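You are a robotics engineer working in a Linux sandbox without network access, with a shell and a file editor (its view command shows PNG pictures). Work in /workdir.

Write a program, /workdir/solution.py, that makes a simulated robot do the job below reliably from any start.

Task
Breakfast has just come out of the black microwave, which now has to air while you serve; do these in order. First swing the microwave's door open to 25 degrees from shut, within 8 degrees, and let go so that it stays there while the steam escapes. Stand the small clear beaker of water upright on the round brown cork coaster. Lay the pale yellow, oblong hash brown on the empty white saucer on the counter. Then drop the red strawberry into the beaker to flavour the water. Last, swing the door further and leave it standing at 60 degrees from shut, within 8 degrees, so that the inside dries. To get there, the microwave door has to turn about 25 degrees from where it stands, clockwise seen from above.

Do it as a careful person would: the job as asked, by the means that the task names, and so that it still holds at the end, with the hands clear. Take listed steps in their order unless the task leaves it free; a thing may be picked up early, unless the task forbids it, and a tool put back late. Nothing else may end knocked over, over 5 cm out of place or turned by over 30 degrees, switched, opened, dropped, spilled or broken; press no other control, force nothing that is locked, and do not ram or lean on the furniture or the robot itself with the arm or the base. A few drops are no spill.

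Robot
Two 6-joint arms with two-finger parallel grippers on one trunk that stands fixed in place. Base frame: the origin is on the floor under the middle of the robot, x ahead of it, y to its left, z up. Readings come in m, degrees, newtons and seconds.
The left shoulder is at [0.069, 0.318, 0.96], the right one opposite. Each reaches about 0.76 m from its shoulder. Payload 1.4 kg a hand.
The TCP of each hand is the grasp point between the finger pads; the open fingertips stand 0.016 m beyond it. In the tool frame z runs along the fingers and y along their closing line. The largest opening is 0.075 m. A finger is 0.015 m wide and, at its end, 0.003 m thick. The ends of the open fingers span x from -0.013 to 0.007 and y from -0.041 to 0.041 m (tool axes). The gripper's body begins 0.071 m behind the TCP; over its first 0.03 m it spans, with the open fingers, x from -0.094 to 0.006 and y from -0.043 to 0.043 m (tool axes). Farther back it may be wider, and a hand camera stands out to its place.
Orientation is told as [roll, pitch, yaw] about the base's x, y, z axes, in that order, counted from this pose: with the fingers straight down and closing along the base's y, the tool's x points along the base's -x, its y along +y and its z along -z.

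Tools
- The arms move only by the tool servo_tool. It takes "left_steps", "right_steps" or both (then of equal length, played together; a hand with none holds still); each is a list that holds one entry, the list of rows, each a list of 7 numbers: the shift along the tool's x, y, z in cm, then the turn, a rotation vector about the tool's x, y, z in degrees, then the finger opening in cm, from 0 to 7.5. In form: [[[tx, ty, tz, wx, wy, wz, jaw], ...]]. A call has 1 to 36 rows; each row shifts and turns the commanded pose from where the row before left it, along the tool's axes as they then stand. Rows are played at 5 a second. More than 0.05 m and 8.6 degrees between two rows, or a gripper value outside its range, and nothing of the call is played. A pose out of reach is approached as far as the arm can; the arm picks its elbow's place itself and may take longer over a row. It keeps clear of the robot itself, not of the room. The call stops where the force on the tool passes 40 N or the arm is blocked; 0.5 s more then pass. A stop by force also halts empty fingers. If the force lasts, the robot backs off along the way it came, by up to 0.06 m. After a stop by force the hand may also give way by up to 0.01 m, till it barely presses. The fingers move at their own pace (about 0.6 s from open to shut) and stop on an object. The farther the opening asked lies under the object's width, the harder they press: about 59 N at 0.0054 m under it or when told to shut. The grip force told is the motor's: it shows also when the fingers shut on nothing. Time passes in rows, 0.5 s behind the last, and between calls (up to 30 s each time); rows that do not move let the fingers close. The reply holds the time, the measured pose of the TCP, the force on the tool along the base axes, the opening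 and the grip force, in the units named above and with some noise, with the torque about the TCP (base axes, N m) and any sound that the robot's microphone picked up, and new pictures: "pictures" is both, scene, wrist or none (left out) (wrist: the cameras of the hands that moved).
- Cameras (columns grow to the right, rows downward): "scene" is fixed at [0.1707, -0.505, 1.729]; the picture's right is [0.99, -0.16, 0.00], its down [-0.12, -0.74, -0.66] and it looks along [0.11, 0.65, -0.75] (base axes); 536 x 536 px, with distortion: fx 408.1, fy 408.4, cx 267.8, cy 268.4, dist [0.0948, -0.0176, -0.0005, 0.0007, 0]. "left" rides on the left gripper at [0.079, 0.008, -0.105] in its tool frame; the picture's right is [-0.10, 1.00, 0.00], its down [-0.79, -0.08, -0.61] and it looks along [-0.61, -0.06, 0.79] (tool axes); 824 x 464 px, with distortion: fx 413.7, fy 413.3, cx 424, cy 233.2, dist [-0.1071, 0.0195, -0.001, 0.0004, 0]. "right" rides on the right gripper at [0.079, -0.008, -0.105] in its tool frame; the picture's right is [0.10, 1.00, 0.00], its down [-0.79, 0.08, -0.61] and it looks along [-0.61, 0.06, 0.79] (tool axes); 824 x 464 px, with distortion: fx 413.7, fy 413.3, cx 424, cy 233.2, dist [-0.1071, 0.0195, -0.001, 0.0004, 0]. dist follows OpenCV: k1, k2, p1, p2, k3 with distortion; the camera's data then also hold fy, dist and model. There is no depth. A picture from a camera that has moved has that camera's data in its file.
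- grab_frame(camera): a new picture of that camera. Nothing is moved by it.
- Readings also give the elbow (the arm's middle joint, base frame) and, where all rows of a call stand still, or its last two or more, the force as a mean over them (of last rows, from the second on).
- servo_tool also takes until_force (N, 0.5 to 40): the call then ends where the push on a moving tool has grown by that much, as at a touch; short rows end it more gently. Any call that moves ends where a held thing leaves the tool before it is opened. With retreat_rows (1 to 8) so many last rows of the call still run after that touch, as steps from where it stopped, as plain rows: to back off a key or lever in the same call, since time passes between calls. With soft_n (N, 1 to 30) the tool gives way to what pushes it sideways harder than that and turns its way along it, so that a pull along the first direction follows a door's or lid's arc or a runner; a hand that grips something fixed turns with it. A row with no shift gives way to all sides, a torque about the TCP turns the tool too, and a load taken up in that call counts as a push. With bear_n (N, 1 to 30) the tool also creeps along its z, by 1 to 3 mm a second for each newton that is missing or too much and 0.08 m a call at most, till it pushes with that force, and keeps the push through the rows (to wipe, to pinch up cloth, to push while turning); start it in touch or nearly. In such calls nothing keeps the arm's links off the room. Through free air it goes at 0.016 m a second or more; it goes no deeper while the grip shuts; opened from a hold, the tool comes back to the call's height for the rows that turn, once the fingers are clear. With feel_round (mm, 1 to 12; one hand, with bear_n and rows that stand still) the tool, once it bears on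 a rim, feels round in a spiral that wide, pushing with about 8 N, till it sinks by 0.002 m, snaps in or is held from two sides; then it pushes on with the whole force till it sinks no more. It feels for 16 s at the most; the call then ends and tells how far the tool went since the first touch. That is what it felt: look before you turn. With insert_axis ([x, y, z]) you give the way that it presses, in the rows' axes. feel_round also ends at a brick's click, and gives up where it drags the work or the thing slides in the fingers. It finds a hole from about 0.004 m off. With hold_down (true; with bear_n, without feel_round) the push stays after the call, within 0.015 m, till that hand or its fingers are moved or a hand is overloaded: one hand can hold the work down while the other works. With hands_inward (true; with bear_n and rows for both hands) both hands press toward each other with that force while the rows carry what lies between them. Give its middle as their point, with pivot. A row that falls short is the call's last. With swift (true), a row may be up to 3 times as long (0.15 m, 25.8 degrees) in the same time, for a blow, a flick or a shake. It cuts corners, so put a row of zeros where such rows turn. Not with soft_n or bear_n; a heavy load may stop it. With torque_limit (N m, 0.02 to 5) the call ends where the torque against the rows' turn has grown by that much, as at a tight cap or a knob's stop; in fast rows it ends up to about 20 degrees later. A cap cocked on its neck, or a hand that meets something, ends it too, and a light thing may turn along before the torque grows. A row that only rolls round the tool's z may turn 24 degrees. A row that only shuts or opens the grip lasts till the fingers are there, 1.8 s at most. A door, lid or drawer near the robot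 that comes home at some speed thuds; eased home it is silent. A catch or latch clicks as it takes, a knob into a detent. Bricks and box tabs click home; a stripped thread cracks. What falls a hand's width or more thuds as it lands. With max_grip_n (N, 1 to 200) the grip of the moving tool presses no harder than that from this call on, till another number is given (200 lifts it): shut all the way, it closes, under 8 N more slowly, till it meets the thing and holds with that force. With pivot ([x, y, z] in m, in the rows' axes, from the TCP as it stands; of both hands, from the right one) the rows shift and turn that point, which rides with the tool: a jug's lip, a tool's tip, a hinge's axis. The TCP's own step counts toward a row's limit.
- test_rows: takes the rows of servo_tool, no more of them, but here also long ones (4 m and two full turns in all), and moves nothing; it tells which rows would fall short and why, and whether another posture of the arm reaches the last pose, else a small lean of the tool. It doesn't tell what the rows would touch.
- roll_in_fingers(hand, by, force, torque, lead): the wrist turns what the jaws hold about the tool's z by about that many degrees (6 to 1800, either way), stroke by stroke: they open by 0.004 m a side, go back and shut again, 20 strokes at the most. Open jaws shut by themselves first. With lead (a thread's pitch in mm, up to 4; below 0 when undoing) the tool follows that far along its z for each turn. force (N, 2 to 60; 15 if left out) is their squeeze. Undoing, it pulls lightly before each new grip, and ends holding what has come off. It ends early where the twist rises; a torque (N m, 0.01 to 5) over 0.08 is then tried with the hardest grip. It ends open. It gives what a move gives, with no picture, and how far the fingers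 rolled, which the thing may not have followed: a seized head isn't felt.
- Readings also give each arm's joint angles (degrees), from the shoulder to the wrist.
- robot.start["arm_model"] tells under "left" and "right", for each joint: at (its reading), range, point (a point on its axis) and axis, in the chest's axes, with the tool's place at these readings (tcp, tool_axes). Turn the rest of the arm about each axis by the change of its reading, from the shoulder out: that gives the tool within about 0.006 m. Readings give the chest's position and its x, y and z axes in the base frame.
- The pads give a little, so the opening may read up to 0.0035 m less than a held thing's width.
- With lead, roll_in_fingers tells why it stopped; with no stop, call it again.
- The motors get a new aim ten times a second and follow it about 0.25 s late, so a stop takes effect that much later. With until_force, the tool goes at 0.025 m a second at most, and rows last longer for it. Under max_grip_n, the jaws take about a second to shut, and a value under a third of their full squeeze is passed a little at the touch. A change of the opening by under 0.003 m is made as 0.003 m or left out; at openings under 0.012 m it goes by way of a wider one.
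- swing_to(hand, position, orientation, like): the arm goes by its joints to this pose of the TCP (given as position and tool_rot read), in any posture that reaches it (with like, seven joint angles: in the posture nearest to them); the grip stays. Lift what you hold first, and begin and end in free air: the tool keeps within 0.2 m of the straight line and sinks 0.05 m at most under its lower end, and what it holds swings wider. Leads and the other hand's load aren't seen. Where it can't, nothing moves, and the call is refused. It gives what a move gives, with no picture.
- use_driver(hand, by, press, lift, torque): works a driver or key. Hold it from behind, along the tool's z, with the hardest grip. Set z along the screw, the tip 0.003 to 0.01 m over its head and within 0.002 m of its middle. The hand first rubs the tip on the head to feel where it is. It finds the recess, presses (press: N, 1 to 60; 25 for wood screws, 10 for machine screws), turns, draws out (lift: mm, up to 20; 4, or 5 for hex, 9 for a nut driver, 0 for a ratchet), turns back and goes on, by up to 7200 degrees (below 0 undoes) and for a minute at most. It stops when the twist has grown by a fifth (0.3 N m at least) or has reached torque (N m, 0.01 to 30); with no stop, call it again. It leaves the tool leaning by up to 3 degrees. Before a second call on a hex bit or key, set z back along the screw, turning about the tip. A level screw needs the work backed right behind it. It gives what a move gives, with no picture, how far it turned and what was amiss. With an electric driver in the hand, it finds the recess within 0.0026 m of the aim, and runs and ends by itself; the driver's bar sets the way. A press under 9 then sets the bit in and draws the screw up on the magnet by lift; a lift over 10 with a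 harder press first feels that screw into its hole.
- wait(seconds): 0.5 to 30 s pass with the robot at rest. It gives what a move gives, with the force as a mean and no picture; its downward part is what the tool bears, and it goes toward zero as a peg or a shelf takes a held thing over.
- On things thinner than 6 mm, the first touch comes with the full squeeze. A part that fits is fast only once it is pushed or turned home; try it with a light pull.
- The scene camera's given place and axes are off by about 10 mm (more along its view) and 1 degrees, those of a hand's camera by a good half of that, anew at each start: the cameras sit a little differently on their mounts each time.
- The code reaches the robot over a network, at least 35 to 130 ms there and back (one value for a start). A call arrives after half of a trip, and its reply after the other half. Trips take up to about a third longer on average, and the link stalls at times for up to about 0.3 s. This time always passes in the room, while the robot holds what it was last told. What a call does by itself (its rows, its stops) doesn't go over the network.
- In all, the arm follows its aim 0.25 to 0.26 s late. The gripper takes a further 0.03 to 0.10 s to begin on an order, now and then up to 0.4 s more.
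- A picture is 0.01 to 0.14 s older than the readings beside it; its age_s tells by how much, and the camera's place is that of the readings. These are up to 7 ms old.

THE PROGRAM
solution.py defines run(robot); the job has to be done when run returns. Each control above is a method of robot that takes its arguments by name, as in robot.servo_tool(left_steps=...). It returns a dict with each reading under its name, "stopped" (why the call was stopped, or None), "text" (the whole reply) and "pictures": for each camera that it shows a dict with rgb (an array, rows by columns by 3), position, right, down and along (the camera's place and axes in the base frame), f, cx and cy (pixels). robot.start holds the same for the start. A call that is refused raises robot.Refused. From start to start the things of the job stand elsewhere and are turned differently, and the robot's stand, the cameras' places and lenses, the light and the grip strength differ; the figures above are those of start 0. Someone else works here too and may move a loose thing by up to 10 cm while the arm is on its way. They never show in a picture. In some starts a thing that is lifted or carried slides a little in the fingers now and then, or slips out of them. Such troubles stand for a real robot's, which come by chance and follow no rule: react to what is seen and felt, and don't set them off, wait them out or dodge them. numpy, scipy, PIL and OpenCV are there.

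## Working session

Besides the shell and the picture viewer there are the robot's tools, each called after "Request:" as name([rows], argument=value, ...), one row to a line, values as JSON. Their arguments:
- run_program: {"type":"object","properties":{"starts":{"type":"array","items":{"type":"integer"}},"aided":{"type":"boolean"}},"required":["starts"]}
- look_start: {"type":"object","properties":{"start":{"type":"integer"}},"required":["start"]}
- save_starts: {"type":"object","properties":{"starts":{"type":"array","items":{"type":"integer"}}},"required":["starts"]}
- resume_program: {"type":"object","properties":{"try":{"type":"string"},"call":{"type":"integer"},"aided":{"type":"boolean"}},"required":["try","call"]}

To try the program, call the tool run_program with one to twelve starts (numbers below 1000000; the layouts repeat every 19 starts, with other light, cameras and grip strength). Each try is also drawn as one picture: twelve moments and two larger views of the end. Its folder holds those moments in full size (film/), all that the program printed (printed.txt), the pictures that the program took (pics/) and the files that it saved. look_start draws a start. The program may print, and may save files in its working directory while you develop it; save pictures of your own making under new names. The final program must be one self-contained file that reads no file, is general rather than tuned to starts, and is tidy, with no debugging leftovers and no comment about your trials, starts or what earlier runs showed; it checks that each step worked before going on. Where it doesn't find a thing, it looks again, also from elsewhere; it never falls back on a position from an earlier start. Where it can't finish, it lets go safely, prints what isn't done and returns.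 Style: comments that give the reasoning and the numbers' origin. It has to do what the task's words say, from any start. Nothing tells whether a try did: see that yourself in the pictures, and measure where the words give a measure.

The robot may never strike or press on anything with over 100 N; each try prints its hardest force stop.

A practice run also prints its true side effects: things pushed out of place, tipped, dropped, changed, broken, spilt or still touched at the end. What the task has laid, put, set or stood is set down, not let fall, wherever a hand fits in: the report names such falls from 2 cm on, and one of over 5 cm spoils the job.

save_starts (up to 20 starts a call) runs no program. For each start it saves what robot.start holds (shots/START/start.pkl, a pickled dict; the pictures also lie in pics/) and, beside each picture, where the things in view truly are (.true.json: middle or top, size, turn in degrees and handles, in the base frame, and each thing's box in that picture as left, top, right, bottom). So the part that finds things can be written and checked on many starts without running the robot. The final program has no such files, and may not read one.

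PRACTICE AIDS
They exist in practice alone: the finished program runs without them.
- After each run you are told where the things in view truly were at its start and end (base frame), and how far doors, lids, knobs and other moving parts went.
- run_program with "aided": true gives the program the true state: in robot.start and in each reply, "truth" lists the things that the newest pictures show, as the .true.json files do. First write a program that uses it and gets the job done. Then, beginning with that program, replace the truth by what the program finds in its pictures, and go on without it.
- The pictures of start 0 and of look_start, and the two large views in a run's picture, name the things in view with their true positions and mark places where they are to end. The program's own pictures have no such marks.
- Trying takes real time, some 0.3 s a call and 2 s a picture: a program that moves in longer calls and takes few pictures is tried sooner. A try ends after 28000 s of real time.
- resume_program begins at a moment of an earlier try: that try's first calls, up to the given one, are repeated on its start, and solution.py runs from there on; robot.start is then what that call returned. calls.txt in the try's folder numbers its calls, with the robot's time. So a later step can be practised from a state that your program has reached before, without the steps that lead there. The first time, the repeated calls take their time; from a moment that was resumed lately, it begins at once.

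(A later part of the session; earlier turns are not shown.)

```bash
cd /workdir && sed -n 1340,1565p solution.py; echo ......; sed -n 1,270p src/f_job.py
```

```text
NO_GRIP_LIMIT = 200
# Step lengths for one row (0.2 s); a row turns 1 degree for each 4 mm of these.
TRAVEL, CARRY, CREEP = 0.028, 0.014, 0.008
TURN_LENGTH = 0.004
LONGEST_ROW = 0.034  # 8.5 degrees, just within the servo's limit
# Room kept on the way, where the arm trails its command and cuts corners.
TRAVEL_CLEARANCE = 0.022
# The joints' friction shows as up to about 15 N, so only more than that is a touch.
TOUCH_FORCE = 22.0
MOVE_ERROR = 0.013  # the soft joints leave a free move up to about a centimetre off its goal
BEAKER_SLIDE = 0.015  # how far the smooth beaker may sink in the fingers between two looks
# Friction stops each joint about this many degrees short of its aim, whichever way it goes.
JOINT_DRAG = np.array([0.22, 0.42, 0.36, 0.38, 0.34, 0.32])


def way_length(start, end):
    return np.maximum(norm(end[0] - start[0]),
                      TURN_LENGTH * np.degrees(norm(turn_between(start[1], end[1]))))


class Hand:
    """One arm. Its methods take true poses and turn them into readings with the map."""

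    def __init__(self, robot, name, room):
        self.robot, self.name, self.room, self.world = robot, name, room, room.world
        self.side = 1 if name == "left" else -1
        self.other = None
        self.note(robot.start)
        self.start_afresh()
        self.jaw = self.gap
        self.mount = None  # the camera's position and axes in the tool
        self.load = None  # the held shape, and its position and axes in the tool
        self.view = None  # its camera's last
        self.trail = None  # the poses of the last move
        self.leaning = False  # whether the last reply told of a link that touched something
        self.random = np.random.default_rng(0)

    def start_afresh(self):
        """At the start and after a stop, the servo's aim is taken to be where the tool is."""
        self.wanted = self.read  # what the tool should read after the rows so far
        self.aim = self.read  # where these rows have put the servo's aim, to get it there
        self.drift = np.zeros(6)  # the way (-1 to 1) that each joint has last been going
        self.sag = np.zeros(6)  # degrees by which the aim has to lead, apart from friction

    def note(self, reply):
        angles = reply[self.name + "_tool_rot"]
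        self.read = (np.array(reply[self.name + "_position"], float),
                     Rotation.from_euler("xyz", angles, degrees=True).as_matrix() @ FINGERS_DOWN)
        self.gap = float(np.clip(reply[self.name + "_finger_gap"], 0, WIDE_OPEN))
        self.grip_force = reply[self.name + "_grip_force"]

    @property
    def pose(self):
        return self.world.true_pose(self.side, *self.read)

    def load_spheres(self):
        if not self.load:
            return np.zeros((0, 4))
        shape, position, axes = self.load
        # The beaker's foot must not catch on anything if it slides down on the way.
        sunk = position - BEAKER_SLIDE * (shape is BEAKER) * axes[:, 2]
        return np.concatenate([load_spheres(*self.load), load_spheres(shape, sunk, axes)[:12]])

    def spheres(self):
        position, axes = self.pose
        return arm_spheres(self.side, position[None], axes[None], self.gap, self.load_spheres())

    def joints(self, position, axes):
        return joints_for(self.side, *self.world.read_pose(self.side, position, axes))

    # ------------------------------------------------------------------------- the servo

    def send(self, rows, **options):
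        """Plays rows of shifts (cm) and turns; raises Blocked if a move is stopped."""
        rows = [[*map(float, row), 100 * float(self.jaw)] for row in rows]
        try:
            reply = self.robot.servo_tool(**{self.name + "_steps": [rows]}, **options)
        except self.robot.Refused as refusal:
            self.start_afresh()
            raise Trouble(f"the {self.name} arm refused a move: {refusal}")
        self.note(reply)
        self.other.note(reply)
        self.leaning = any(self.name in line and "leant on" in line for line in reply["text"].splitlines())
        # A row that falls short ends the call like a stop, but only the text says so.
        stopped = reply["stopped"] or "out of reach" in reply["text"] and "it fell short"
        if stopped:
            self.start_afresh()
            if np.any(np.array(rows)[:, :6]):
                raise Blocked(f"the {self.name} arm was stopped: {stopped}")
        return reply

    def play(self, positions, axes, **options):
        """Goes through these read poses, one a row, with the aim ahead by what the joints lag."""
        before = joints_for(self.side, self.wanted[0][None], self.wanted[1][None])
        joints = off_the_stops(self.side, joints_for(self.side, positions, axes), 1.5)
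        end = Chain(self.side, joints[-1])
        self.wanted = end.tcp[0], end.axes[0]
        for row, change in enumerate(np.diff(joints, axis=0, prepend=before)):
            self.drift = np.clip(self.drift + change / JOINT_DRAG, -1, 1)
            joints[row] += JOINT_DRAG * self.drift + self.sag
        chain, rows = Chain(self.side, off_the_stops(self.side, joints, 0.6)), []
        for aim in zip(chain.tcp, chain.axes):
            parts = int(way_length(self.aim, aim) / LONGEST_ROW) + 1
            for position, turned in zip(*straight(self.aim, aim, np.arange(1, parts + 1) / parts)):
                back = self.aim[1].T
                rows.append([*(100 * back @ (position - self.aim[0])),
                             *np.degrees(back @ turn_between(self.aim[1], turned))])
                self.aim = position, turned
        for first in range(0, len(rows), 36):
            self.send(rows[first:first + 36], **options)

    def move(self, *waypoints, step=CREEP, **options):
        """Goes straight from each waypoint to the next, easing in and out over two rows."""
        start = self.world.true_pose(self.side, *self.wanted)
        legs = [straight(start, start, [0])]
        for goal in waypoints:
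            count = int(np.ceil(way_length(start, goal) / step)) + 2
            speeds = np.minimum(np.minimum(np.arange(1, count + 1), np.arange(count, 0, -1)), 3)
            legs.append(straight(start, goal, np.cumsum(speeds) / speeds.sum()))
            start = goal
        self.trail = joined(legs)
        self.play(*self.world.read_pose(self.side, *joined(legs[1:])), **options)

    def withdraw(self, goal):
        """Draws the opened fingers back; one that still touched counts as a lost load and stops it."""
        try:
            self.move(goal)
        except Blocked as stop:
            if "left the tool" not in str(stop):
                raise
            self.move(goal)

    def check_arrival(self, allowed):
        """A hand that stays this far off its goal lies on something, too lightly to show
        through the friction. Then it goes back by 0.025 along the way it came."""
        if self.leaning or norm(self.read[0] - self.wanted[0]) > allowed:
            positions, axes = self.trail
            apart = norm(positions - self.pose[0])
            index = max(np.flatnonzero(apart[:np.argmin(apart)] > 0.025), default=0)
            self.wanted, self.sag = self.read, np.zeros(6)
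            self.move((positions[index], axes[index]))
            raise Blocked(f"something holds the {self.name} hand back")

    def settle(self, within=0.0015, allowed=MOVE_ERROR):
        """Leads the soft joints on till the tool reads what it should; for free air only."""
        for _ in range(4):
            self.check_arrival(allowed)
            if max(norm(self.read[0] - self.wanted[0]), way_length(self.read, self.wanted) / 1.5) < within:
                return
            wanted, read = joints_for(self.side, *map(np.array, zip(self.wanted, self.read)))
            missing = wanted - read
            self.drift = np.clip(self.drift + 1.5 * missing / JOINT_DRAG, -1, 1)
            self.sag += 0.6 * missing
            self.sag /= max(abs(self.sag).max() / 1.5, 1)  # no load here bends a joint further
            self.play(self.wanted[0][None], self.wanted[1][None])
        self.check_arrival(allowed / 2)

    def set_jaw(self, opening, **options):
        """Opens or shuts the fingers, and waits till they are at rest."""
        self.jaw = opening
        for _ in range(4):
            before = self.gap
            self.send(np.zeros((2, 6)), **options)
            if abs(self.gap - before) < 0.0006 or abs(self.gap - opening) < 0.0015:
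                return

    def grasp_firmly(self, force):
        """Shuts the fingers with this force; two seconds of rows let them get there."""
        self.jaw = 0
        self.send(np.zeros((10, 6)), max_grip_n=force)

    def grasp_gently(self, width, force):
        """Shuts the fingers on soft food of about this width.

        Told to shut with a small force, they may run on for some millimetres after the touch,
        and at about 3 N a millimetre that makes a dent. So they are sent to ever smaller
        openings, 0.6 mm at a time, each by way of a wider one since they make no step under
        3 mm. Once they press, a limit below that force keeps them where they are.
        """
        self.set_jaw(width + 0.009)
        opening = self.jaw = width + 0.003
        self.send(np.zeros((3, 6)), max_grip_n=force)
        while self.grip_force < force and opening > width - 0.011:
            opening = min(opening - 0.0002, self.gap - 0.0006)
            for jaw in (opening + 0.006, opening):
                self.jaw = jaw
                self.send(np.zeros((1, 6)), max_grip_n=NO_GRIP_LIMIT)
        self.jaw = 0
        self.send(np.zeros((2, 6)), max_grip_n=max(0.7 * force, 1))

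    def photograph(self):
        """The read pose, the picture and the opening; the still row lets the hand come to rest."""
        picture = self.send(np.zeros((1, 6)), pictures="wrist")["pictures"][self.name]
        return self.read, picture, self.gap

    def find_mount(self, shots):
        """Corrects the camera's given place on the hand by where it sees the fingertips."""
        (position, axes), picture, gap = shots[0]
        given = (axes.T @ (picture["position"] - position),
                 axes.T @ np.stack([picture[key] for key in ("right", "down", "along")], axis=-1))
        self.mount = given
        # Only the fingers are dark in all of the pictures, whatever lies behind them in each.
        view = View({**picture, "rgb": np.max([shot[1]["rgb"] for shot in shots], axis=0)}, gap)
        pixels = view.fingertips(given)
        if pixels is None:
            return False
        tips = (FINGERTIP + [0, gap / 2, 0]) * [[1, -1, 1], [1, 1, 1]]

        def mount(change):  # in units of the mount's stated error, 5 mm and 0.6 degrees
            return given[0] + 0.005 * change[3:], turn(0.01 * change[:3]) @ given[1]

        def misfit(change):
            return np.append((view.project(tips, mount(change)) - pixels) / 0.5, change)

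        change = least_squares(misfit, np.zeros(6)).x
        if norm(change[:3]) > 3.5:  # no mount is turned so far: something else was taken for a tip
            return False
        self.mount = mount(change)
        return True

    # ---------------------------------------------------------------------------- paths

    def strain(self, position, axes, **surroundings):
        """A cost for each pose, infinite if it is out of reach or in something."""
        room = joint_room(self.joints(position, axes))
        cost = np.full(len(position), np.inf)
......
# ---------------------------------------------------------------------------------- job

@dataclass
class Grip:
    """How a thing is taken and where it goes."""
    pinch: tuple  # the point of the tool that comes to lie over the thing's origin,
    height: float  # this high, or as much higher as keeps the fingertips off the counter
    width: float  # the opening on the thing
    opening: float  # the opening on the way to it
    release: float  # and to let it go
    force: float
    hover: float  # from this far back the fingertips pass over it
    onto: Shape  # what it is put on or in
    rest: float  # the height of its foot over the counter when it is let go
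    tips: float  # the least height of the fingertips over that
    above: float  # how much higher it arrives, to clear the rim of its goal
    # The holds to choose from, the best of each first: the hand's heading from the thing's,
    # a skew added to that, tilt, lean, and a shift along the thing.
    turns: tuple
    skews: tuple
    tilts: tuple
    leans: tuple = (0,)
    shifts: tuple = (0,)


TIP_CLEARANCE = 0.003  # of the fingertips over the counter: twice the error left after looking
GRIPS = {
    # Held well above its centre of mass, the beaker hangs upright by itself.
    BEAKER: Grip(pinch=(0, 0, 0), height=0.056, width=0.059, opening=WIDE_OPEN, release=WIDE_OPEN,
                 force=15, hover=0.075, onto=COASTER, rest=COASTER.height, tips=0, above=0.035,
                 turns=tuple(range(0, 360, 12)), skews=(0,), tilts=(30, 20, 10, 40, 48)),
    # Soft food keeps a dent from 7 N on. Both are taken across, where they are widest.
    HASH_BROWN: Grip(pinch=(0, 0, 0.010), height=0.008, width=0.054, opening=0.068, release=0.063,
                     force=2.2, hover=0.036, onto=SAUCER, rest=IN_SAUCER, tips=0, above=0.025,
                     turns=(0, 180), skews=(0, 8, -8, 16, -16),
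                     tilts=(10, 0, 5, 15, 20, 25, 30, 38, 46, -5, -10, -20),
                     leans=(0, 3, -3, 6, -6), shifts=(0, 0.01, -0.01)),
    # Fingertips that open inside the beaker would wedge in it, so they stay above its rim.
    STRAWBERRY: Grip(pinch=(-0.002, 0, 0.006), height=0.0155, width=0.033, opening=0.055, release=0.041,
                     force=1.5, hover=0.045, onto=BEAKER, rest=COASTER.height + BEAKER.height,
                     tips=0.011, above=0.016,
                     turns=(0, 180), skews=(0, 12, -12, 24, -24, 36, -36),
                     tilts=(10, 0, 20, 30, 40, 48, -10), leans=(0, 10, -10, 18, -18)),
}

# Poses (x, y, z, heading, tilt) in front of the counter and 0.2 m above it. From the first
# ones the cameras see the whole worktop and the microwave; at the others an arm waits.
SURVEY = {"left": ((0.24, 0.42, 1.05, 25, 33), (0.25, 0.36, 1.05, 12, 28), (0.25, 0.32, 1.04, 0, 16),
                   (0.28, 0.20, 1.05, -10, 14), (0.28, 0.05, 1.05, -30, 16)),
          "right": ((0.28, -0.15, 1.05, 20, 14), (0.28, 0.0, 1.05, 30, 20), (0.28, -0.02, 1.04, 0, 22))}
PARKING = {"left": ((0.24, 0.31, 1.04, 0, 18), (0.24, 0.25, 1.05, -15, 18)),
           "right": ((0.24, -0.26, 1.04, 10, 18), (0.24, -0.21, 1.05, 20, 18))}
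HANDLE_OPENING, HANDLE_FORCE = 0.042, 40  # the catch may take up to 40 N
HANDLE_RELEASE = 0.027  # a finger that opened farther might nudge the door behind the bar
# From this height the fingers clear the beaker, wherever it may have been put.
SEARCH_HEIGHT = 0.125
AWKWARD = 7  # the cost of a hold that leaves only about 0.007 of room
ATTEMPTS = 8


def listed(poses):
    return [(np.array(pose[:3]), hand_axes(*pose[3:])) for pose in poses]


def tips_above(pose, opening, height):
    """The tool poses, raised if need be to keep the fingertips at this height."""
    corners = block([-0.005, -opening / 2, 0.016], [0.007, opening / 2, 0.016])
    lowest = pose[0][..., 2] + (pose[1][..., 2, :] @ corners.T).min(axis=-1)
    return pose[0] + np.multiply.outer(np.maximum(height - lowest, 0), UP), pose[1]


def cheapest(cost, count):
    """Indices of the count lowest finite costs."""
    order = np.argsort(cost)[:count]
    return order[np.isfinite(cost[order])]


class Job:
    def __init__(self, robot):
        self.world = Map()
        self.room = Room(self.world)
        self.left, self.right = self.hands = [Hand(robot, name, self.room) for name in ("left", "right")]
        self.left.other, self.right.other = self.right, self.left
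        self.tried = []  # the tool poses of the holds begun in the present step

    def repetition(self, poses):
        """A cost that makes a second attempt differ from the first, if another hold is as good."""
        return sum(1.5 * np.exp(-(way_length(tried, poses) / 0.04) ** 2) for tried in self.tried)

    # -------------------------------------------------------------------------- looking

    def look(self, hand, shot=None):
        """Takes a picture and updates the map and the pose of what the hand holds."""
        read, picture, gap = shot or hand.photograph()
        view = hand.view = self.world.open_view(hand.side, read, hand.mount, picture, gap)
        if hand.load:
            self.check_load(hand, view)
        self.world.take_in(view)
        if self.room.clutter and not hand.load and view.matched:
            self.room.clutter.carve(view)
        return view

    def survey(self):
        """Finds the cameras' mounts, the things, the microwave and the clutter."""
        for hand in self.hands:
            hand.set_jaw(WIDE_OPEN)
            hand.move(raised(hand.pose, max(0.97 - hand.pose[0][2], 0)), step=TRAVEL)
        self.park(self.right)
        views = []
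        for hand in self.hands:
            shots, poses = [], listed(SURVEY[hand.name])
            # Drawn back, the camera has more bare counter behind the fingertips, should it need that.
            for pose in poses + [(position - [0.04, 0, 0], axes) for position, axes in poses[::-1]]:
                hand.travel([pose])
                shots.append(hand.photograph())
                if len(shots) >= len(poses) and hand.find_mount(shots):
                    break
            views += [self.look(hand, shot) for shot in shots]
            self.park(hand)
        # The early pictures carve the clutter with what is known of the arms' errors by now.
        self.room.clutter = Clutter(self.world)
        state = self.world.state.copy()
        for slots in self.world.arm_slots.values():
            state[slots[-6:]] = 0
        for view in views:
            view.camera = view.camera_at(state)
            self.room.clutter.carve(view)
        return True

    def park(self, hand):
        spots = listed(PARKING[hand.name])
        if min(way_length(hand.pose, spot) for spot in spots) > 0.03:
            hand.travel(spots)

    def nearest_hand(self, point):
        return min(self.hands, key=lambda hand: norm((hand.pose[0] - point)[:2]) - 0.5 * hand.side * point[1])

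    def viewpoints(self, hand, point, tilts):
        """Reachable poses, the best first, that point the fingers at the point from afar."""
        heading, tilt, distance = grid(range(-100, 101, 20), tilts, (0.13, 0.16, 0.2))
        axes = hand_axes(heading, tilt)
        position = point - distance[:, None] * axes[..., 2]
        cost = hand.strain(position, axes) + 3 * way_length(hand.pose, (position, axes))
        cost += 0.04 * abs(tilt - tilts[0])  # the first tilt shows most, which outweighs the way
        return [(position[index], axes[index]) for index in cheapest(cost, 60)]

    def inspect(self, hand, point, found, tilts=(0, 15, 30), views=3):
        """Looks at the point from different sides till found() holds."""
        self.park(hand.other)
        poses = self.viewpoints(hand, point, tilts)
        for _ in range(views):
            if not poses:
                break
            taken = poses[hand.travel(poses[:6])]
            self.look(hand)
            if found():
                return True
            poses = [pose for pose in poses if norm(turn_between(pose[1], taken[1])) > 0.55]
        return False

    def find(self, thing):
        """Makes sure that the map holds the thing, searching the worktop if it doesn't."""
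        if thing.located:
            return
        for hand in self.hands:
            hand.rise(SEARCH_HEIGHT)
        last = self.world.place(thing.shape)
        if last[:2].any() and self.inspect(self.nearest_hand(last), last, lambda: thing.located):
            return
        for hand in self.hands:
            self.park(hand.other)
            for shift, swing in ((0, 0), (0.04, 12)):  # the fingers hide other parts the second time
                for position, axes in listed(SURVEY[hand.name]):
                    try:
                        hand.travel([(position + [shift, 0, 0], about_z(swing) @ axes)])
                    except Trouble:
                        continue
                    self.look(hand)
                    if thing.located:
                        return
        raise Trouble(f"the {thing.name} is nowhere to be seen")

    # ------------------------------------------------------------------------- the door

    def handle_poses(self, angle, aside, tilt, height):
        """Tool poses on the handle; aside is 0 when facing the door, 90 from its free edge."""
        hinge, _ = self.world.pose(OVEN)
        heading = self.world.heading(self.world.oven) - angle
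        position = hinge + about_z(heading) @ HANDLE_AT + np.multiply.outer(height, UP)
        return position, hand_axes(heading + aside, tilt)

    def door_plans(self, hand, target):
        """Ways to hold the handle from the door's angle to the target, the best first."""
        aside, slide, tilt, height = grid(range(-20, 111, 10), range(-30, 31, 15),
                                          (55, 65, 75, 85), (0.14, 0.17, 0.195))
        # The round bar lets the hand slide about it, but the less the better.
        cost = (slide / 30) ** 2 + ((tilt - 80) / 40) ** 2
        start = self.world.door_angle
        if start < 5:  # the catch is pulled open best from straight in front
            cost += (aside / 50) ** 2
        cost += self.repetition(self.handle_poses(np.full(len(cost), start), aside, tilt, height))
        for share, back in ((0, 0), (1, 0), (0.5, 0), (0, 0.06), (1, 0.05)):
            live = np.isfinite(cost)
            angle = start + share * (target - start)
            poses = self.handle_poses(np.full(live.sum(), angle), (aside + share * slide)[live],
                                      tilt[live], height[live])
            cost[live] += 0.4 * hand.strain(*backed_off(poses, back), gap=HANDLE_OPENING,
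                                            without=[HANDLE], door_angles=angle)
        return [(aside[i], slide[i], tilt[i], height[i]) for i in cheapest(cost, 8)]

    def see_door(self, hand):
        oven = self.world.oven
        self.find(oven)
        if not oven.fresh:
            position, axes = self.world.pose(HANDLE)
            if not self.inspect(hand, position + axes @ HANDLE_AT + 0.14 * UP,
                                lambda: oven.fresh, tilts=(60, 45, 75)):
                self.world.doubt_door(self.world.door_angle, 15)
                raise Trouble("the door's handle is not where it should be")

    def pull_door(self, hand, target):
        world = self.world
        plans = self.door_plans(hand, target)
        if not plans:  # no one hold lasts all the way; the next attempt goes on from half way
            target = (world.door_angle + target) / 2
            plans = self.door_plans(hand, target)
        self.park(hand.other)
        hand.set_jaw(WIDE_OPEN, max_grip_n=HANDLE_FORCE)
        aside, slide, tilt, height = plans[hand.travel(
            [backed_off(self.handle_poses(world.door_angle, plan[0], *plan[2:]), 0.06) for plan in plans])]
        self.tried.append(self.handle_poses(world.door_angle, aside, tilt, height))
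        self.look(hand)
        if not world.oven.fresh:
            # While it is shut, the oven can be searched for afresh.
            world.oven.known = world.door_doubt() > 0
            hand.move(backed_off(hand.pose, 0.05))
            raise Trouble("the door's handle is not in front of the hand")
        hand.set_jaw(HANDLE_OPENING)
        start = world.door_angle
        on_handle = self.handle_poses(start, aside, tilt, height)
        hand.move(backed_off(on_handle, 0.025))
        hand.settle(0.002)
        try:
            hand.move(on_handle, until_force=TOUCH_FORCE)
            hand.set_jaw(0)
            if not 0.008 < hand.gap < 0.02:
                raise Trouble("the fingers missed the door's handle")
            shares = np.linspace(0, 1, int(abs(target - start) / 1.2) + 3)
            shares = 0.5 - 0.5 * np.cos(np.pi * shares)
            arc = self.handle_poses(start + shares * (target - start), aside + shares * slide,
                                    np.full(len(shares), tilt), np.full(len(shares), height))
            hand.play(*world.read_pose(hand.side, *arc))
        finally:
            # The door stands where the hand is now, unless the bar slipped out on the way.
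            hinge, axes = world.pose(OVEN)
            reach = (hand.pose[0] - hinge) @ axes
            angle = np.degrees(np.arctan2(-reach[0], -reach[1]) - np.arctan2(-HANDLE_AT[0], -HANDLE_AT[1]))
            world.doubt_door(max(angle, 0), 2 if hand.gap > 0.008 else 15)
            hand.set_jaw(HANDLE_RELEASE if hand.jaw == 0 else hand.jaw)
            hand.withdraw(backed_off(hand.pose, 0.05))
            hand.set_jaw(WIDE_OPEN)
        self.look(hand)

    def swing_door(self, target):
        """One attempt; True once the door is seen to stand within 4 of the 8 degrees allowed."""
        hand = self.left
        self.find(self.world.oven)
        if abs(self.world.door_angle - target) > 4:
            self.pull_door(hand, target)
        self.see_door(hand)
```

Request:
run_program(starts=[13300,13301,13302,13303,13304,13305,13306,13307])

```text
start 13300: the program ran to its end; ended at 282 s after 156 calls; force stops 0; side effects: none; picture: runs/039_start13300/film.png
truly, at the start (base frame, m): microwave door middle [0.493, 0.626, 1.006], turned to 0.0 degrees (shut 0.0, open 100.0); water beaker middle [0.429, -0.019, 0.89], turned -106.0 degrees; cork coaster middle [0.36, 0.124, 0.853], turned -176.0 degrees; hash brown middle [0.453, 0.154, 0.858], turned 3.0 degrees; side saucer middle [0.397, 0.317, 0.863], turned -88.0 degrees; strawberry middle [0.53, -0.042, 0.865], turned 39.0 degrees; funnel middle [0.611, -0.273, 0.97], turned -90.0 degrees; toothpick canister middle [0.385, 0.865, 0.925], turned -90.0 degrees; microwave stop button middle [0.477, 0.399, 0.901], slid to -0.0 (shut 0.0, open 0.002); microwave start button middle [0.477, 0.355, 0.901], slid to -0.0 (shut 0.0, open 0.002); microwave time dial middle [0.468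, 0.377, 1.012], turned to 0.0 degrees (shut 0.0, open 330.0); serving board middle [0.689, -0.184, 0.97], turned -90.0 degrees; serving board middle [0.689, -0.152, 0.963], turned -90.0 degrees; jute shopping bag middle [0.414, -0.68, 0.805], turned -90.0 degrees; board rack middle [0.689, -0.104, 0.915], turned -90.0 degrees; serving board middle [0.689, -0.12, 0.985], turned -90.0 degrees
truly, at the end (base frame, m): microwave door middle [0.319, 0.711, 1.006], turned to 60.4 degrees (shut 0.0, open 100.0); water beaker middle [0.362, 0.126, 0.896], turned -106.0 degrees; cork coaster middle [0.36, 0.124, 0.853], turned -176.0 degrees; hash brown middle [0.4, 0.316, 0.873], turned -87.0 degrees; side saucer middle [0.397, 0.317, 0.863], turned -88.0 degrees; strawberry middle [0.366, 0.123, 0.904], turned 51.0 degrees; microwave time dial middle [0.468, 0.377, 1.012], turned to 0.0 degrees (shut 0.0, open 330.0); kettle lid middle [-0.225, 0.4, 1.06], turned -90.0 degrees; funnel middle [0.611, -0.273, 0.97], turned -90.0 degrees; stove kettle middle [-0.237, 0.39, 1.034], turned -140.0 degrees; toothpick canister middle [0.385, 0.865, 0.925], turned -90.0 degrees; microwave stop button middle [0.477, 0.399, 0.901], slid to -0.0 (shut 0.0, open 0.002); microwave start button middle [0.477, 0.355, 0.901], slid to -0.0 (shut 0.0, open 0.002)
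truly, parts that move: microwave door turns from 0 (shut) to 100 (open) degrees: 0 at the start, 0 to 60.4 on the way, 60.4 at the end; microwave stop button slides from 0 (shut) to 2 (open) mm: -0 at the start, -0 to -0 on the way, -0 at the end; microwave start button slides from 0 (shut) to 2 (open) mm: -0 at the start, -0 to -0 on the way, -0 at the end; microwave time dial turns from 0 (shut) to 330 (open) degrees: 0 at the start, 0 to 0 on the way, 0 at the end; microwave turntable turns from 0 (shut) to 90 (open) degrees: 0 at the start, 0 to 0 on the way, 0 at the end

start 13301: the program ran to its end; ended at 265 s after 156 calls; force stops 0; side effects: none; picture: runs/039_start13301/film.png
truly, at the start (base frame, m): microwave door middle [0.493, 0.626, 1.006], turned to 0.0 degrees (shut 0.0, open 100.0); water beaker middle [0.427, -0.03, 0.89], turned -67.0 degrees; cork coaster middle [0.405, 0.101, 0.853], turned -177.0 degrees; hash brown middle [0.49, 0.234, 0.858], turned -94.0 degrees; side saucer middle [0.373, 0.244, 0.865], turned -108.0 degrees; strawberry middle [0.542, -0.022, 0.865], turned -55.0 degrees; microwave start button middle [0.477, 0.355, 0.901], slid to -0.0 (shut 0.0, open 0.002); microwave stop button middle [0.477, 0.399, 0.901], slid to -0.0 (shut 0.0, open 0.002); microwave time dial middle [0.468, 0.377, 1.012], turned to 0.0 degrees (shut 0.0, open 330.0); stone coaster middle [0.565, 0.067, 0.888], turned -90.0 degrees; stone coaster middle [0.565, 0.067, 0.877], turned -90.0 degrees; saucer middle [0.627, 0.22, 0.863], turned -80.0 degrees; stone coaster middle [0.566, 0.065, 0.899], turned -90.0 degrees; stone coaster middle [0.565, 0.065, 0.91], turned -90.0 degrees; stone coaster middle [0.566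, 0.064, 0.866], turned -90.0 degrees; stone coaster middle [0.568, 0.064, 0.855], turned -90.0 degrees
truly, at the end (base frame, m): microwave door middle [0.318, 0.713, 1.006], turned to 61.1 degrees (shut 0.0, open 100.0); water beaker middle [0.405, 0.102, 0.896], turned -66.0 degrees; cork coaster middle [0.405, 0.101, 0.853], turned -177.0 degrees; hash brown middle [0.373, 0.243, 0.873], turned -114.0 degrees; side saucer middle [0.374, 0.245, 0.863], turned -110.0 degrees; strawberry middle [0.402, 0.101, 0.913], turned -52.0 degrees; toothpick canister middle [0.385, 0.865, 0.925], turned -90.0 degrees; funnel middle [0.609, -0.273, 0.97], turned -90.0 degrees; kettle lid middle [-0.225, 0.4, 1.06], turned -90.0 degrees; stove kettle middle [-0.237, 0.39, 1.034], turned -140.0 degrees
truly, parts that move: microwave door turns from 0 (shut) to 100 (open) degrees: 0 at the start, 0 to 61.1 on the way, 61.1 at the end; microwave start button slides from 0 (shut) to 2 (open) mm: -0 at the start, -0 to -0 on the way, -0 at the end; microwave stop button slides from 0 (shut) to 2 (open) mm: -0 at the start, -0 to -0 on the way, -0 at the end; microwave time dial turns from 0 (shut) to 330 (open) degrees: 0 at the start, 0 to 0 on the way, 0 at the end; microwave turntable turns from 0 (shut) to 90 (open) degrees: 0 at the start, 0 to 0 on the way, 0 at the end

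start 13302: the program ran to its end; ended at 289 s after 159 calls; force stops 0; side effects: none; picture: runs/039_start13302/film.png
truly, at the start (base frame, m): microwave door middle [0.493, 0.626, 1.006], turned to 0.0 degrees (shut 0.0, open 100.0); water beaker middle [0.392, -0.06, 0.89], turned 65.0 degrees; cork coaster middle [0.379, 0.105, 0.853], turned -119.0 degrees; hash brown middle [0.494, 0.18, 0.858], turned -90.0 degrees; side saucer middle [0.389, 0.25, 0.863], turned -90.0 degrees; strawberry middle [0.487, 0.009, 0.865], turned -58.0 degrees; microwave start button middle [0.477, 0.355, 0.901], slid to -0.0 (shut 0.0, open 0.002); microwave stop button middle [0.477, 0.399, 0.901], slid to -0.0 (shut 0.0, open 0.002); microwave time dial middle [0.468, 0.377, 1.012], turned to 0.0 degrees (shut 0.0, open 330.0); funnel middle [0.612, -0.273, 0.97], turned -90.0 degrees; saucer middle [0.629, 0.22, 0.863], turned -80.0 degrees; stone coaster middle [0.568, 0.067, 0.888], turned -90.0 degrees; stone coaster middle [0.568, 0.067, 0.877], turned -90.0 degrees; stone coaster middle [0.569, 0.065, 0.899], turned -90.0 degrees; stone coaster middle [0.568, 0.065, 0.91], turned -90.0 degrees; stone coaster middle [0.569, 0.064, 0.866], turned -90.0 degrees
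truly, at the end (base frame, m): microwave door middle [0.319, 0.711, 1.006], turned to 60.2 degrees (shut 0.0, open 100.0); water beaker middle [0.379, 0.107, 0.896], turned 66.0 degrees; cork coaster middle [0.379, 0.105, 0.853], turned -119.0 degrees; hash brown middle [0.387, 0.247, 0.873], turned -129.0 degrees; side saucer middle [0.389, 0.25, 0.863], turned -90.0 degrees; strawberry middle [0.372, 0.108, 0.913], turned -78.0 degrees; kettle lid middle [-0.225, 0.4, 1.06], turned -90.0 degrees; stove kettle middle [-0.237, 0.39, 1.034], turned -140.0 degrees; utensil holder middle [0.433, -0.548, 1.237], turned -90.0 degrees; teaspoon middle [0.423, -0.543, 1.245], turned 77.0 degrees; funnel middle [0.612, -0.273, 0.97], turned -90.0 degrees; table fork middle [0.445, -0.537, 1.263], turned 92.0 degrees; toothpick canister middle [0.385, 0.865, 0.925], turned -90.0 degrees; frying pan middle [-0.312, 0.67, 0.963], turned -15.0 degrees
truly, parts that move: microwave door turns from 0 (shut) to 100 (open) degrees: 0 at the start, 0 to 60.2 on the way, 60.2 at the end; microwave start button slides from 0 (shut) to 2 (open) mm: -0 at the start, -0 to -0 on the way, -0 at the end; microwave stop button slides from 0 (shut) to 2 (open) mm: -0 at the start, -0 to -0 on the way, -0 at the end; microwave time dial turns from 0 (shut) to 330 (open) degrees: 0 at the start, 0 to 0 on the way, 0 at the end; microwave turntable turns from 0 (shut) to 90 (open) degrees: 0 at the start, 0 to 0 on the way, 0 at the end

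start 13303: the program ran to its end; ended at 393 s after 198 calls; force stops 0; side effects: none; picture: runs/039_start13303/film.png
truly, at the start (base frame, m): microwave door middle [0.493, 0.626, 1.006], turned to 0.0 degrees (shut 0.0, open 100.0); water beaker middle [0.368, -0.081, 0.89], turned -82.0 degrees; cork coaster middle [0.397, 0.144, 0.853], turned 168.0 degrees; hash brown middle [0.495, 0.19, 0.858], turned -81.0 degrees; side saucer middle [0.405, 0.329, 0.863], turned -3.0 degrees; strawberry middle [0.347, 0.066, 0.865], turned -168.0 degrees; microwave start button middle [0.477, 0.355, 0.901], slid to -0.0 (shut 0.0, open 0.002); microwave stop button middle [0.477, 0.399, 0.901], slid to -0.0 (shut 0.0, open 0.002); microwave time dial middle [0.468, 0.377, 1.012], turned to 0.0 degrees (shut 0.0, open 330.0); funnel middle [0.633, -0.287, 0.97], turned -90.0 degrees; saucer middle [0.65, 0.206, 0.863], turned -80.0 degrees; stone coaster middle [0.588, 0.053, 0.888], turned -90.0 degrees; stone coaster middle [0.588, 0.053, 0.877], turned -90.0 degrees; stone coaster middle [0.589, 0.051, 0.899], turned -90.0 degrees; stone coaster middle [0.588, 0.051, 0.91], turned -90.0 degrees; stone coaster middle [0.589, 0.05, 0.866], turned -90.0 degrees
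truly, at the end (base frame, m): microwave door middle [0.319, 0.711, 1.006], turned to 60.6 degrees (shut 0.0, open 100.0); water beaker middle [0.399, 0.147, 0.896], turned -83.0 degrees; cork coaster middle [0.397, 0.144, 0.853], turned 168.0 degrees; hash brown middle [0.401, 0.328, 0.872], turned -162.0 degrees; side saucer middle [0.405, 0.329, 0.863], turned -3.0 degrees; strawberry middle [0.395, 0.144, 0.913], turned -78.0 degrees; toothpick canister middle [0.385, 0.865, 0.925], turned -90.0 degrees; funnel middle [0.633, -0.287, 0.97], turned -90.0 degrees; kettle lid middle [-0.225, 0.4, 1.06], turned -90.0 degrees; stove kettle middle [-0.237, 0.39, 1.034], turned -140.0 degrees
truly, parts that move: microwave door turns from 0 (shut) to 100 (open) degrees: 0 at the start, 0 to 60.6 on the way, 60.6 at the end; microwave start button slides from 0 (shut) to 2 (open) mm: -0 at the start, -0 to -0 on the way, -0 at the end; microwave stop button slides from 0 (shut) to 2 (open) mm: -0 at the start, -0 to -0 on the way, -0 at the end; microwave time dial turns from 0 (shut) to 330 (open) degrees: 0 at the start, 0 to 0 on the way, 0 at the end; microwave turntable turns from 0 (shut) to 90 (open) degrees: 0 at the start, 0 to 0 on the way, 0 at the end
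Trouble: this hold leaves too little room, so the hash brown is taken anew

start 13304: the program ran to its end; ended at 304 s after 168 calls; force stops 0; side effects: none; picture: runs/039_start13304/film.png
truly, at the start (base frame, m): microwave door middle [0.493, 0.676, 1.006], turned to 0.0 degrees (shut 0.0, open 100.0); water beaker middle [0.425, -0.038, 0.89], turned 56.0 degrees; cork coaster middle [0.43, 0.115, 0.853], turned 73.0 degrees; hash brown middle [0.476, 0.23, 0.858], turned -90.0 degrees; side saucer middle [0.371, 0.3, 0.863], turned -90.0 degrees; strawberry middle [0.512, -0.014, 0.865], turned -108.0 degrees; funnel middle [0.593, -0.223, 0.97], turned -90.0 degrees; microwave stop button middle [0.477, 0.449, 0.901], slid to -0.0 (shut 0.0, open 0.002); microwave time dial middle [0.468, 0.427, 1.012], turned to 0.0 degrees (shut 0.0, open 330.0); stone coaster middle [0.549, 0.117, 0.888], turned -90.0 degrees; stone coaster middle [0.549, 0.117, 0.877], turned -90.0 degrees; serving board middle [0.671, -0.134, 0.97], turned -90.0 degrees; stone coaster middle [0.55, 0.115, 0.899], turned -90.0 degrees; stone coaster middle [0.549, 0.115, 0.91], turned -90.0 degrees; saucer middle [0.611, 0.27, 0.863], turned -80.0 degrees; stone coaster middle [0.55, 0.114, 0.866], turned -90.0 degrees
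truly, at the end (base frame, m): microwave door middle [0.32, 0.759, 1.006], turned to 59.7 degrees (shut 0.0, open 100.0); water beaker middle [0.429, 0.118, 0.896], turned 43.0 degrees; cork coaster middle [0.43, 0.115, 0.853], turned 73.0 degrees; hash brown middle [0.371, 0.299, 0.873], turned -80.0 degrees; side saucer middle [0.371, 0.3, 0.863], turned -90.0 degrees; strawberry middle [0.423, 0.121, 0.913], turned -103.0 degrees; toothpick canister middle [0.385, 0.915, 0.925], turned -90.0 degrees; funnel middle [0.593, -0.223, 0.97], turned -90.0 degrees; stove kettle middle [-0.237, 0.44, 1.034], turned -140.0 degrees
truly, parts that move: microwave door turns from 0 (shut) to 100 (open) degrees: 0 at the start, 0 to 59.9 on the way, 59.7 at the end; microwave stop button slides from 0 (shut) to 2 (open) mm: -0 at the start, -0 to -0 on the way, -0 at the end; microwave time dial turns from 0 (shut) to 330 (open) degrees: 0 at the start, 0 to 0 on the way, 0 at the end; microwave start button slides from 0 (shut) to 2 (open) mm: -0 at the start, -0 to -0 on the way, -0 at the end; microwave turntable turns from 0 (shut) to 90 (open) degrees: 0 at the start, 0 to 0 on the way, 0 at the end

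start 13305: the program ran to its end; ended at 272 s after 150 calls; force stops 0; side effects: none; picture: runs/039_start13305/film.png
truly, at the start (base frame, m): microwave door middle [0.493, 0.676, 1.006], turned to 0.0 degrees (shut 0.0, open 100.0); water beaker middle [0.382, -0.134, 0.89], turned -27.0 degrees; cork coaster middle [0.36, 0.11, 0.853], turned 87.0 degrees; hash brown middle [0.473, 0.182, 0.858], turned -92.0 degrees; side saucer middle [0.384, 0.389, 0.863], turned -91.0 degrees; strawberry middle [0.367, 0.19, 0.865], turned -15.0 degrees; microwave time dial middle [0.468, 0.427, 1.012], turned to 0.0 degrees (shut 0.0, open 330.0); funnel middle [0.6, -0.223, 0.97], turned -90.0 degrees; stone coaster middle [0.556, 0.117, 0.888], turned -90.0 degrees; stone coaster middle [0.556, 0.117, 0.877], turned -90.0 degrees; stone coaster middle [0.557, 0.115, 0.899], turned -90.0 degrees; stone coaster middle [0.556, 0.115, 0.91], turned -90.0 degrees; stone coaster middle [0.557, 0.114, 0.866], turned -90.0 degrees; saucer middle [0.618, 0.27, 0.863], turned -80.0 degrees; stone coaster middle [0.559, 0.114, 0.855], turned -90.0 degrees; coffee dripper middle [0.623, 0.268, 0.946], turned -20.0 degrees
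truly, at the end (base frame, m): microwave door middle [0.321, 0.758, 1.006], turned to 59.2 degrees (shut 0.0, open 100.0); water beaker middle [0.357, 0.111, 0.896], turned -27.0 degrees; cork coaster middle [0.36, 0.11, 0.853], turned 86.0 degrees; hash brown middle [0.386, 0.387, 0.873], turned -54.0 degrees; side saucer middle [0.384, 0.389, 0.863], turned -91.0 degrees; strawberry middle [0.362, 0.109, 0.907], turned 86.0 degrees; toothpick canister middle [0.385, 0.915, 0.925], turned -90.0 degrees; funnel middle [0.6, -0.223, 0.97], turned -90.0 degrees; kettle lid middle [-0.225, 0.45, 1.06], turned -90.0 degrees; stove kettle middle [-0.237, 0.44, 1.034], turned -140.0 degrees
truly, parts that move: microwave door turns from 0 (shut) to 100 (open) degrees: 0 at the start, 0 to 59.2 on the way, 59.2 at the end; microwave time dial turns from 0 (shut) to 330 (open) degrees: 0 at the start, 0 to 0 on the way, 0 at the end; microwave start button slides from 0 (shut) to 2 (open) mm: -0 at the start, -0 to -0 on the way, -0 at the end; microwave stop button slides from 0 (shut) to 2 (open) mm: -0 at the start, -0 to -0 on the way, -0 at the end; microwave turntable turns from 0 (shut) to 90 (open) degrees: 0 at the start, 0 to 0 on the way, 0 at the end
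Trouble: the strawberry has been moved

start 13306: the program ran to its end; ended at 330 s after 169 calls; force stops 0; side effects: none; picture: runs/039_start13306/film.png
truly, at the start (base frame, m): microwave door middle [0.493, 0.626, 1.006], turned to 0.0 degrees (shut 0.0, open 100.0); water beaker middle [0.465, -0.097, 0.89], turned -16.0 degrees; cork coaster middle [0.419, 0.064, 0.853], turned -53.0 degrees; hash brown middle [0.534, 0.091, 0.858], turned 81.0 degrees; side saucer middle [0.399, 0.257, 0.863], turned -129.0 degrees; strawberry middle [0.546, -0.034, 0.865], turned 123.0 degrees; microwave start button middle [0.477, 0.355, 0.901], slid to -0.0 (shut 0.0, open 0.002); microwave stop button middle [0.477, 0.399, 0.901], slid to -0.0 (shut 0.0, open 0.002); microwave time dial middle [0.468, 0.377, 1.012], turned to 0.0 degrees (shut 0.0, open 330.0); funnel middle [0.668, -0.273, 0.97], turned -90.0 degrees; saucer middle [0.685, 0.22, 0.863], turned -80.0 degrees; stone coaster middle [0.624, 0.067, 0.888], turned -90.0 degrees; stone coaster middle [0.624, 0.067, 0.877], turned -90.0 degrees; stone coaster middle [0.624, 0.065, 0.91], turned -90.0 degrees; stone coaster middle [0.625, 0.065, 0.899], turned -90.0 degrees; stone coaster middle [0.625, 0.064, 0.866], turned -90.0 degrees
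truly, at the end (base frame, m): microwave door middle [0.32, 0.71, 1.006], turned to 60.1 degrees (shut 0.0, open 100.0); water beaker middle [0.415, 0.064, 0.896], turned 8.0 degrees; cork coaster middle [0.419, 0.064, 0.853], turned -53.0 degrees; hash brown middle [0.401, 0.257, 0.873], turned -19.0 degrees; side saucer middle [0.399, 0.257, 0.863], turned -129.0 degrees; strawberry middle [0.411, 0.063, 0.913], turned 122.0 degrees; toothpick canister middle [0.385, 0.865, 0.925], turned -90.0 degrees; kettle lid middle [-0.225, 0.4, 1.06], turned -90.0 degrees; stove kettle middle [-0.237, 0.39, 1.034], turned -140.0 degrees
truly, parts that move: microwave door turns from 0 (shut) to 100 (open) degrees: 0 at the start, 0 to 60.1 on the way, 60.1 at the end; microwave start button slides from 0 (shut) to 2 (open) mm: -0 at the start, -0 to -0 on the way, -0 at the end; microwave stop button slides from 0 (shut) to 2 (open) mm: -0 at the start, -0 to -0 on the way, -0 at the end; microwave time dial turns from 0 (shut) to 330 (open) degrees: 0 at the start, 0 to 0 on the way, 0 at the end; microwave turntable turns from 0 (shut) to 90 (open) degrees: 0 at the start, 0 to 0 on the way, 0 at the end

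start 13307: the program ran to its end; ended at 374 s after 184 calls; force stops 0; side effects: none; picture: runs/039_start13307/film.png
truly, at the start (base frame, m): microwave door middle [0.493, 0.626, 1.006], turned to 0.0 degrees (shut 0.0, open 100.0); water beaker middle [0.473, -0.03, 0.89], turned 78.0 degrees; cork coaster middle [0.376, 0.162, 0.853], turned -179.0 degrees; hash brown middle [0.513, 0.189, 0.858], turned 85.0 degrees; side saucer middle [0.395, 0.318, 0.863], turned -108.0 degrees; strawberry middle [0.505, 0.082, 0.865], turned 34.0 degrees; microwave start button middle [0.477, 0.355, 0.901], slid to -0.0 (shut 0.0, open 0.002); microwave stop button middle [0.477, 0.399, 0.901], slid to -0.0 (shut 0.0, open 0.002); microwave time dial middle [0.468, 0.377, 1.012], turned to 0.0 degrees (shut 0.0, open 330.0); funnel middle [0.658, -0.273, 0.97], turned -90.0 degrees; saucer middle [0.675, 0.22, 0.863], turned -80.0 degrees; stone coaster middle [0.614, 0.067, 0.888], turned -90.0 degrees; stone coaster middle [0.614, 0.067, 0.877], turned -90.0 degrees; stone coaster middle [0.614, 0.065, 0.91], turned -90.0 degrees; stone coaster middle [0.615, 0.065, 0.899], turned -90.0 degrees; stone coaster middle [0.615, 0.064, 0.866], turned -90.0 degrees
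truly, at the end (base frame, m): microwave door middle [0.321, 0.708, 1.006], turned to 59.4 degrees (shut 0.0, open 100.0); water beaker middle [0.377, 0.166, 0.896], turned 62.0 degrees; cork coaster middle [0.376, 0.162, 0.853], turned -179.0 degrees; hash brown middle [0.398, 0.319, 0.873], turned 37.0 degrees; side saucer middle [0.395, 0.318, 0.863], turned -108.0 degrees; strawberry middle [0.376, 0.158, 0.913], turned 20.0 degrees; toothpick canister middle [0.385, 0.865, 0.925], turned -90.0 degrees; stove kettle middle [-0.237, 0.39, 1.034], turned -140.0 degrees; funnel middle [0.658, -0.273, 0.97], turned -90.0 degrees
truly, parts that move: microwave door turns from 0 (shut) to 100 (open) degrees: 0 at the start, 0 to 59.4 on the way, 59.4 at the end; microwave start button slides from 0 (shut) to 2 (open) mm: -0 at the start, -0 to -0 on the way, -0 at the end; microwave stop button slides from 0 (shut) to 2 (open) mm: -0 at the start, -0 to -0 on the way, -0 at the end; microwave time dial turns from 0 (shut) to 330 (open) degrees: 0 at the start, 0 to 0 on the way, 0 at the end; microwave turntable turns from 0 (shut) to 90 (open) degrees: 0 at the start, 0 to 0 on the way, 0 at the end
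Trouble: there is no free way for the right arm
Trouble: the hash brown has been moved
```

View /workdir/runs/039_start13307/film.png

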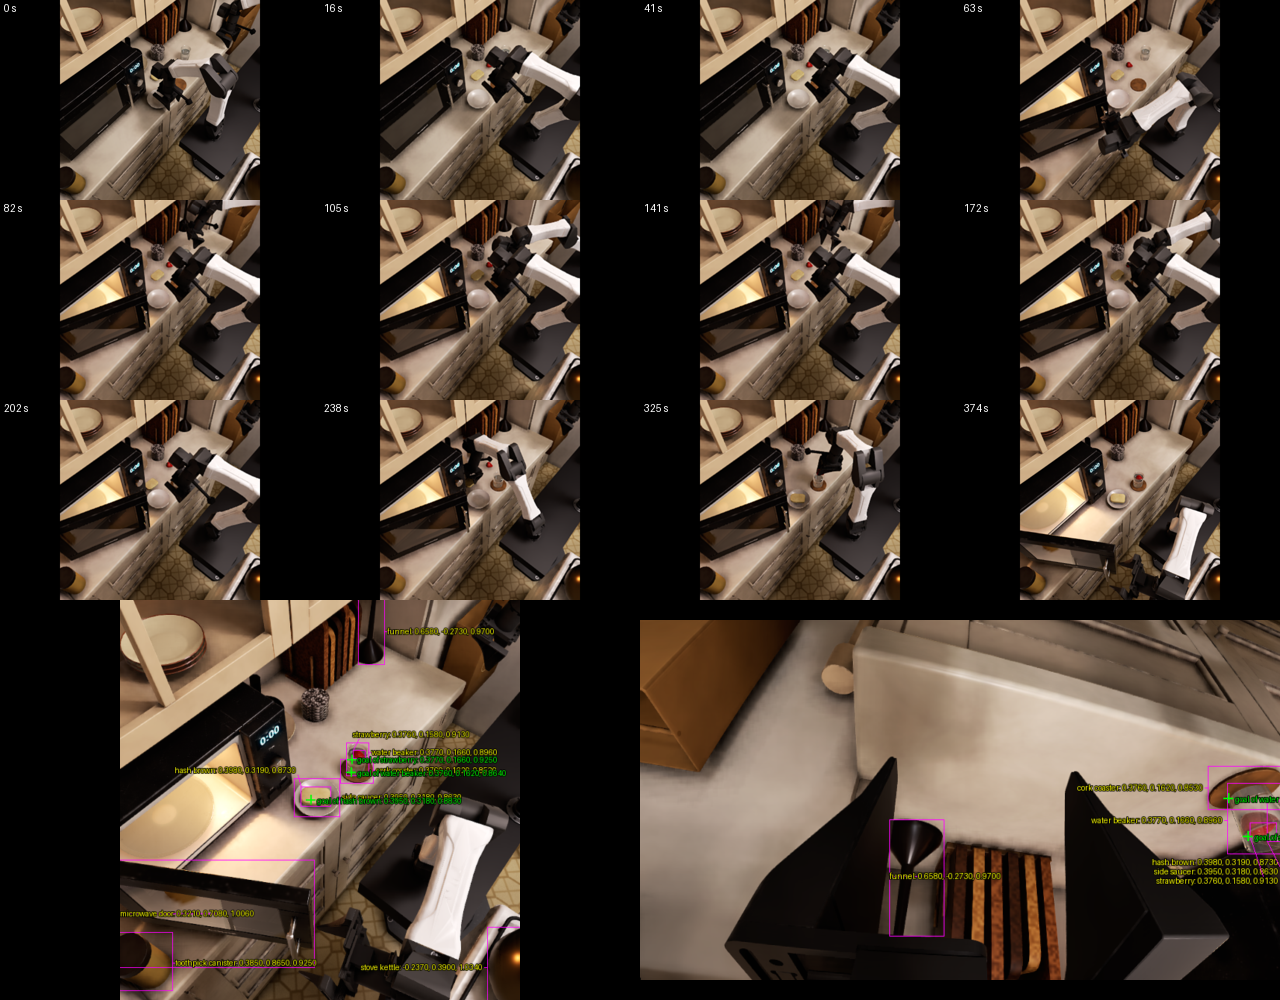

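```bash
cd /workdir && cp solution.py /tmp/solution_final_039.py && ls runs/039_start13307 runs/039_start13307/film && ls runs/039_start13307/pics | head -8 && head -5 runs/039_start13307/calls.txt | cut -c1-200; cat runs/039_start13307/pics/000_scene.json 2>/dev/null | head -c 900
```

```text
runs/039_start13307:
calls.txt
film
film.png
pics
printed.txt
solution.py

runs/039_start13307/film:
00_0s.png
01_16s.png
02_41s.png
03_63s.png
04_82s.png
05_105s.png
06_141s.png
07_172s.png
08_202s.png
09_238s.png
10_325s.png
11_374s.png
000_left.json
000_left.png
000_right.json
000_right.png
000_scene.json
000_scene.png
008_left.json
008_left.png
1 1.0 s servo_tool
2 2.9 s servo_tool
3 3.9 s servo_tool
4 5.8 s servo_tool
5 7.7 s servo_tool
{"position": [-0.0076, 0.772, 1.7849], "right": [-0.7728, -0.6347, 0.0], "down": [-0.5272, 0.6419, -0.5568], "along": [0.3534, -0.4303, -0.8307], "f": 541.0, "cx": 267.8, "cy": 268.4, "fy": 541.3, "dist": [0.0948, -0.0176, -0.0005, 0.0007, 0], "model": "radial", "age_s": 0.038}
```

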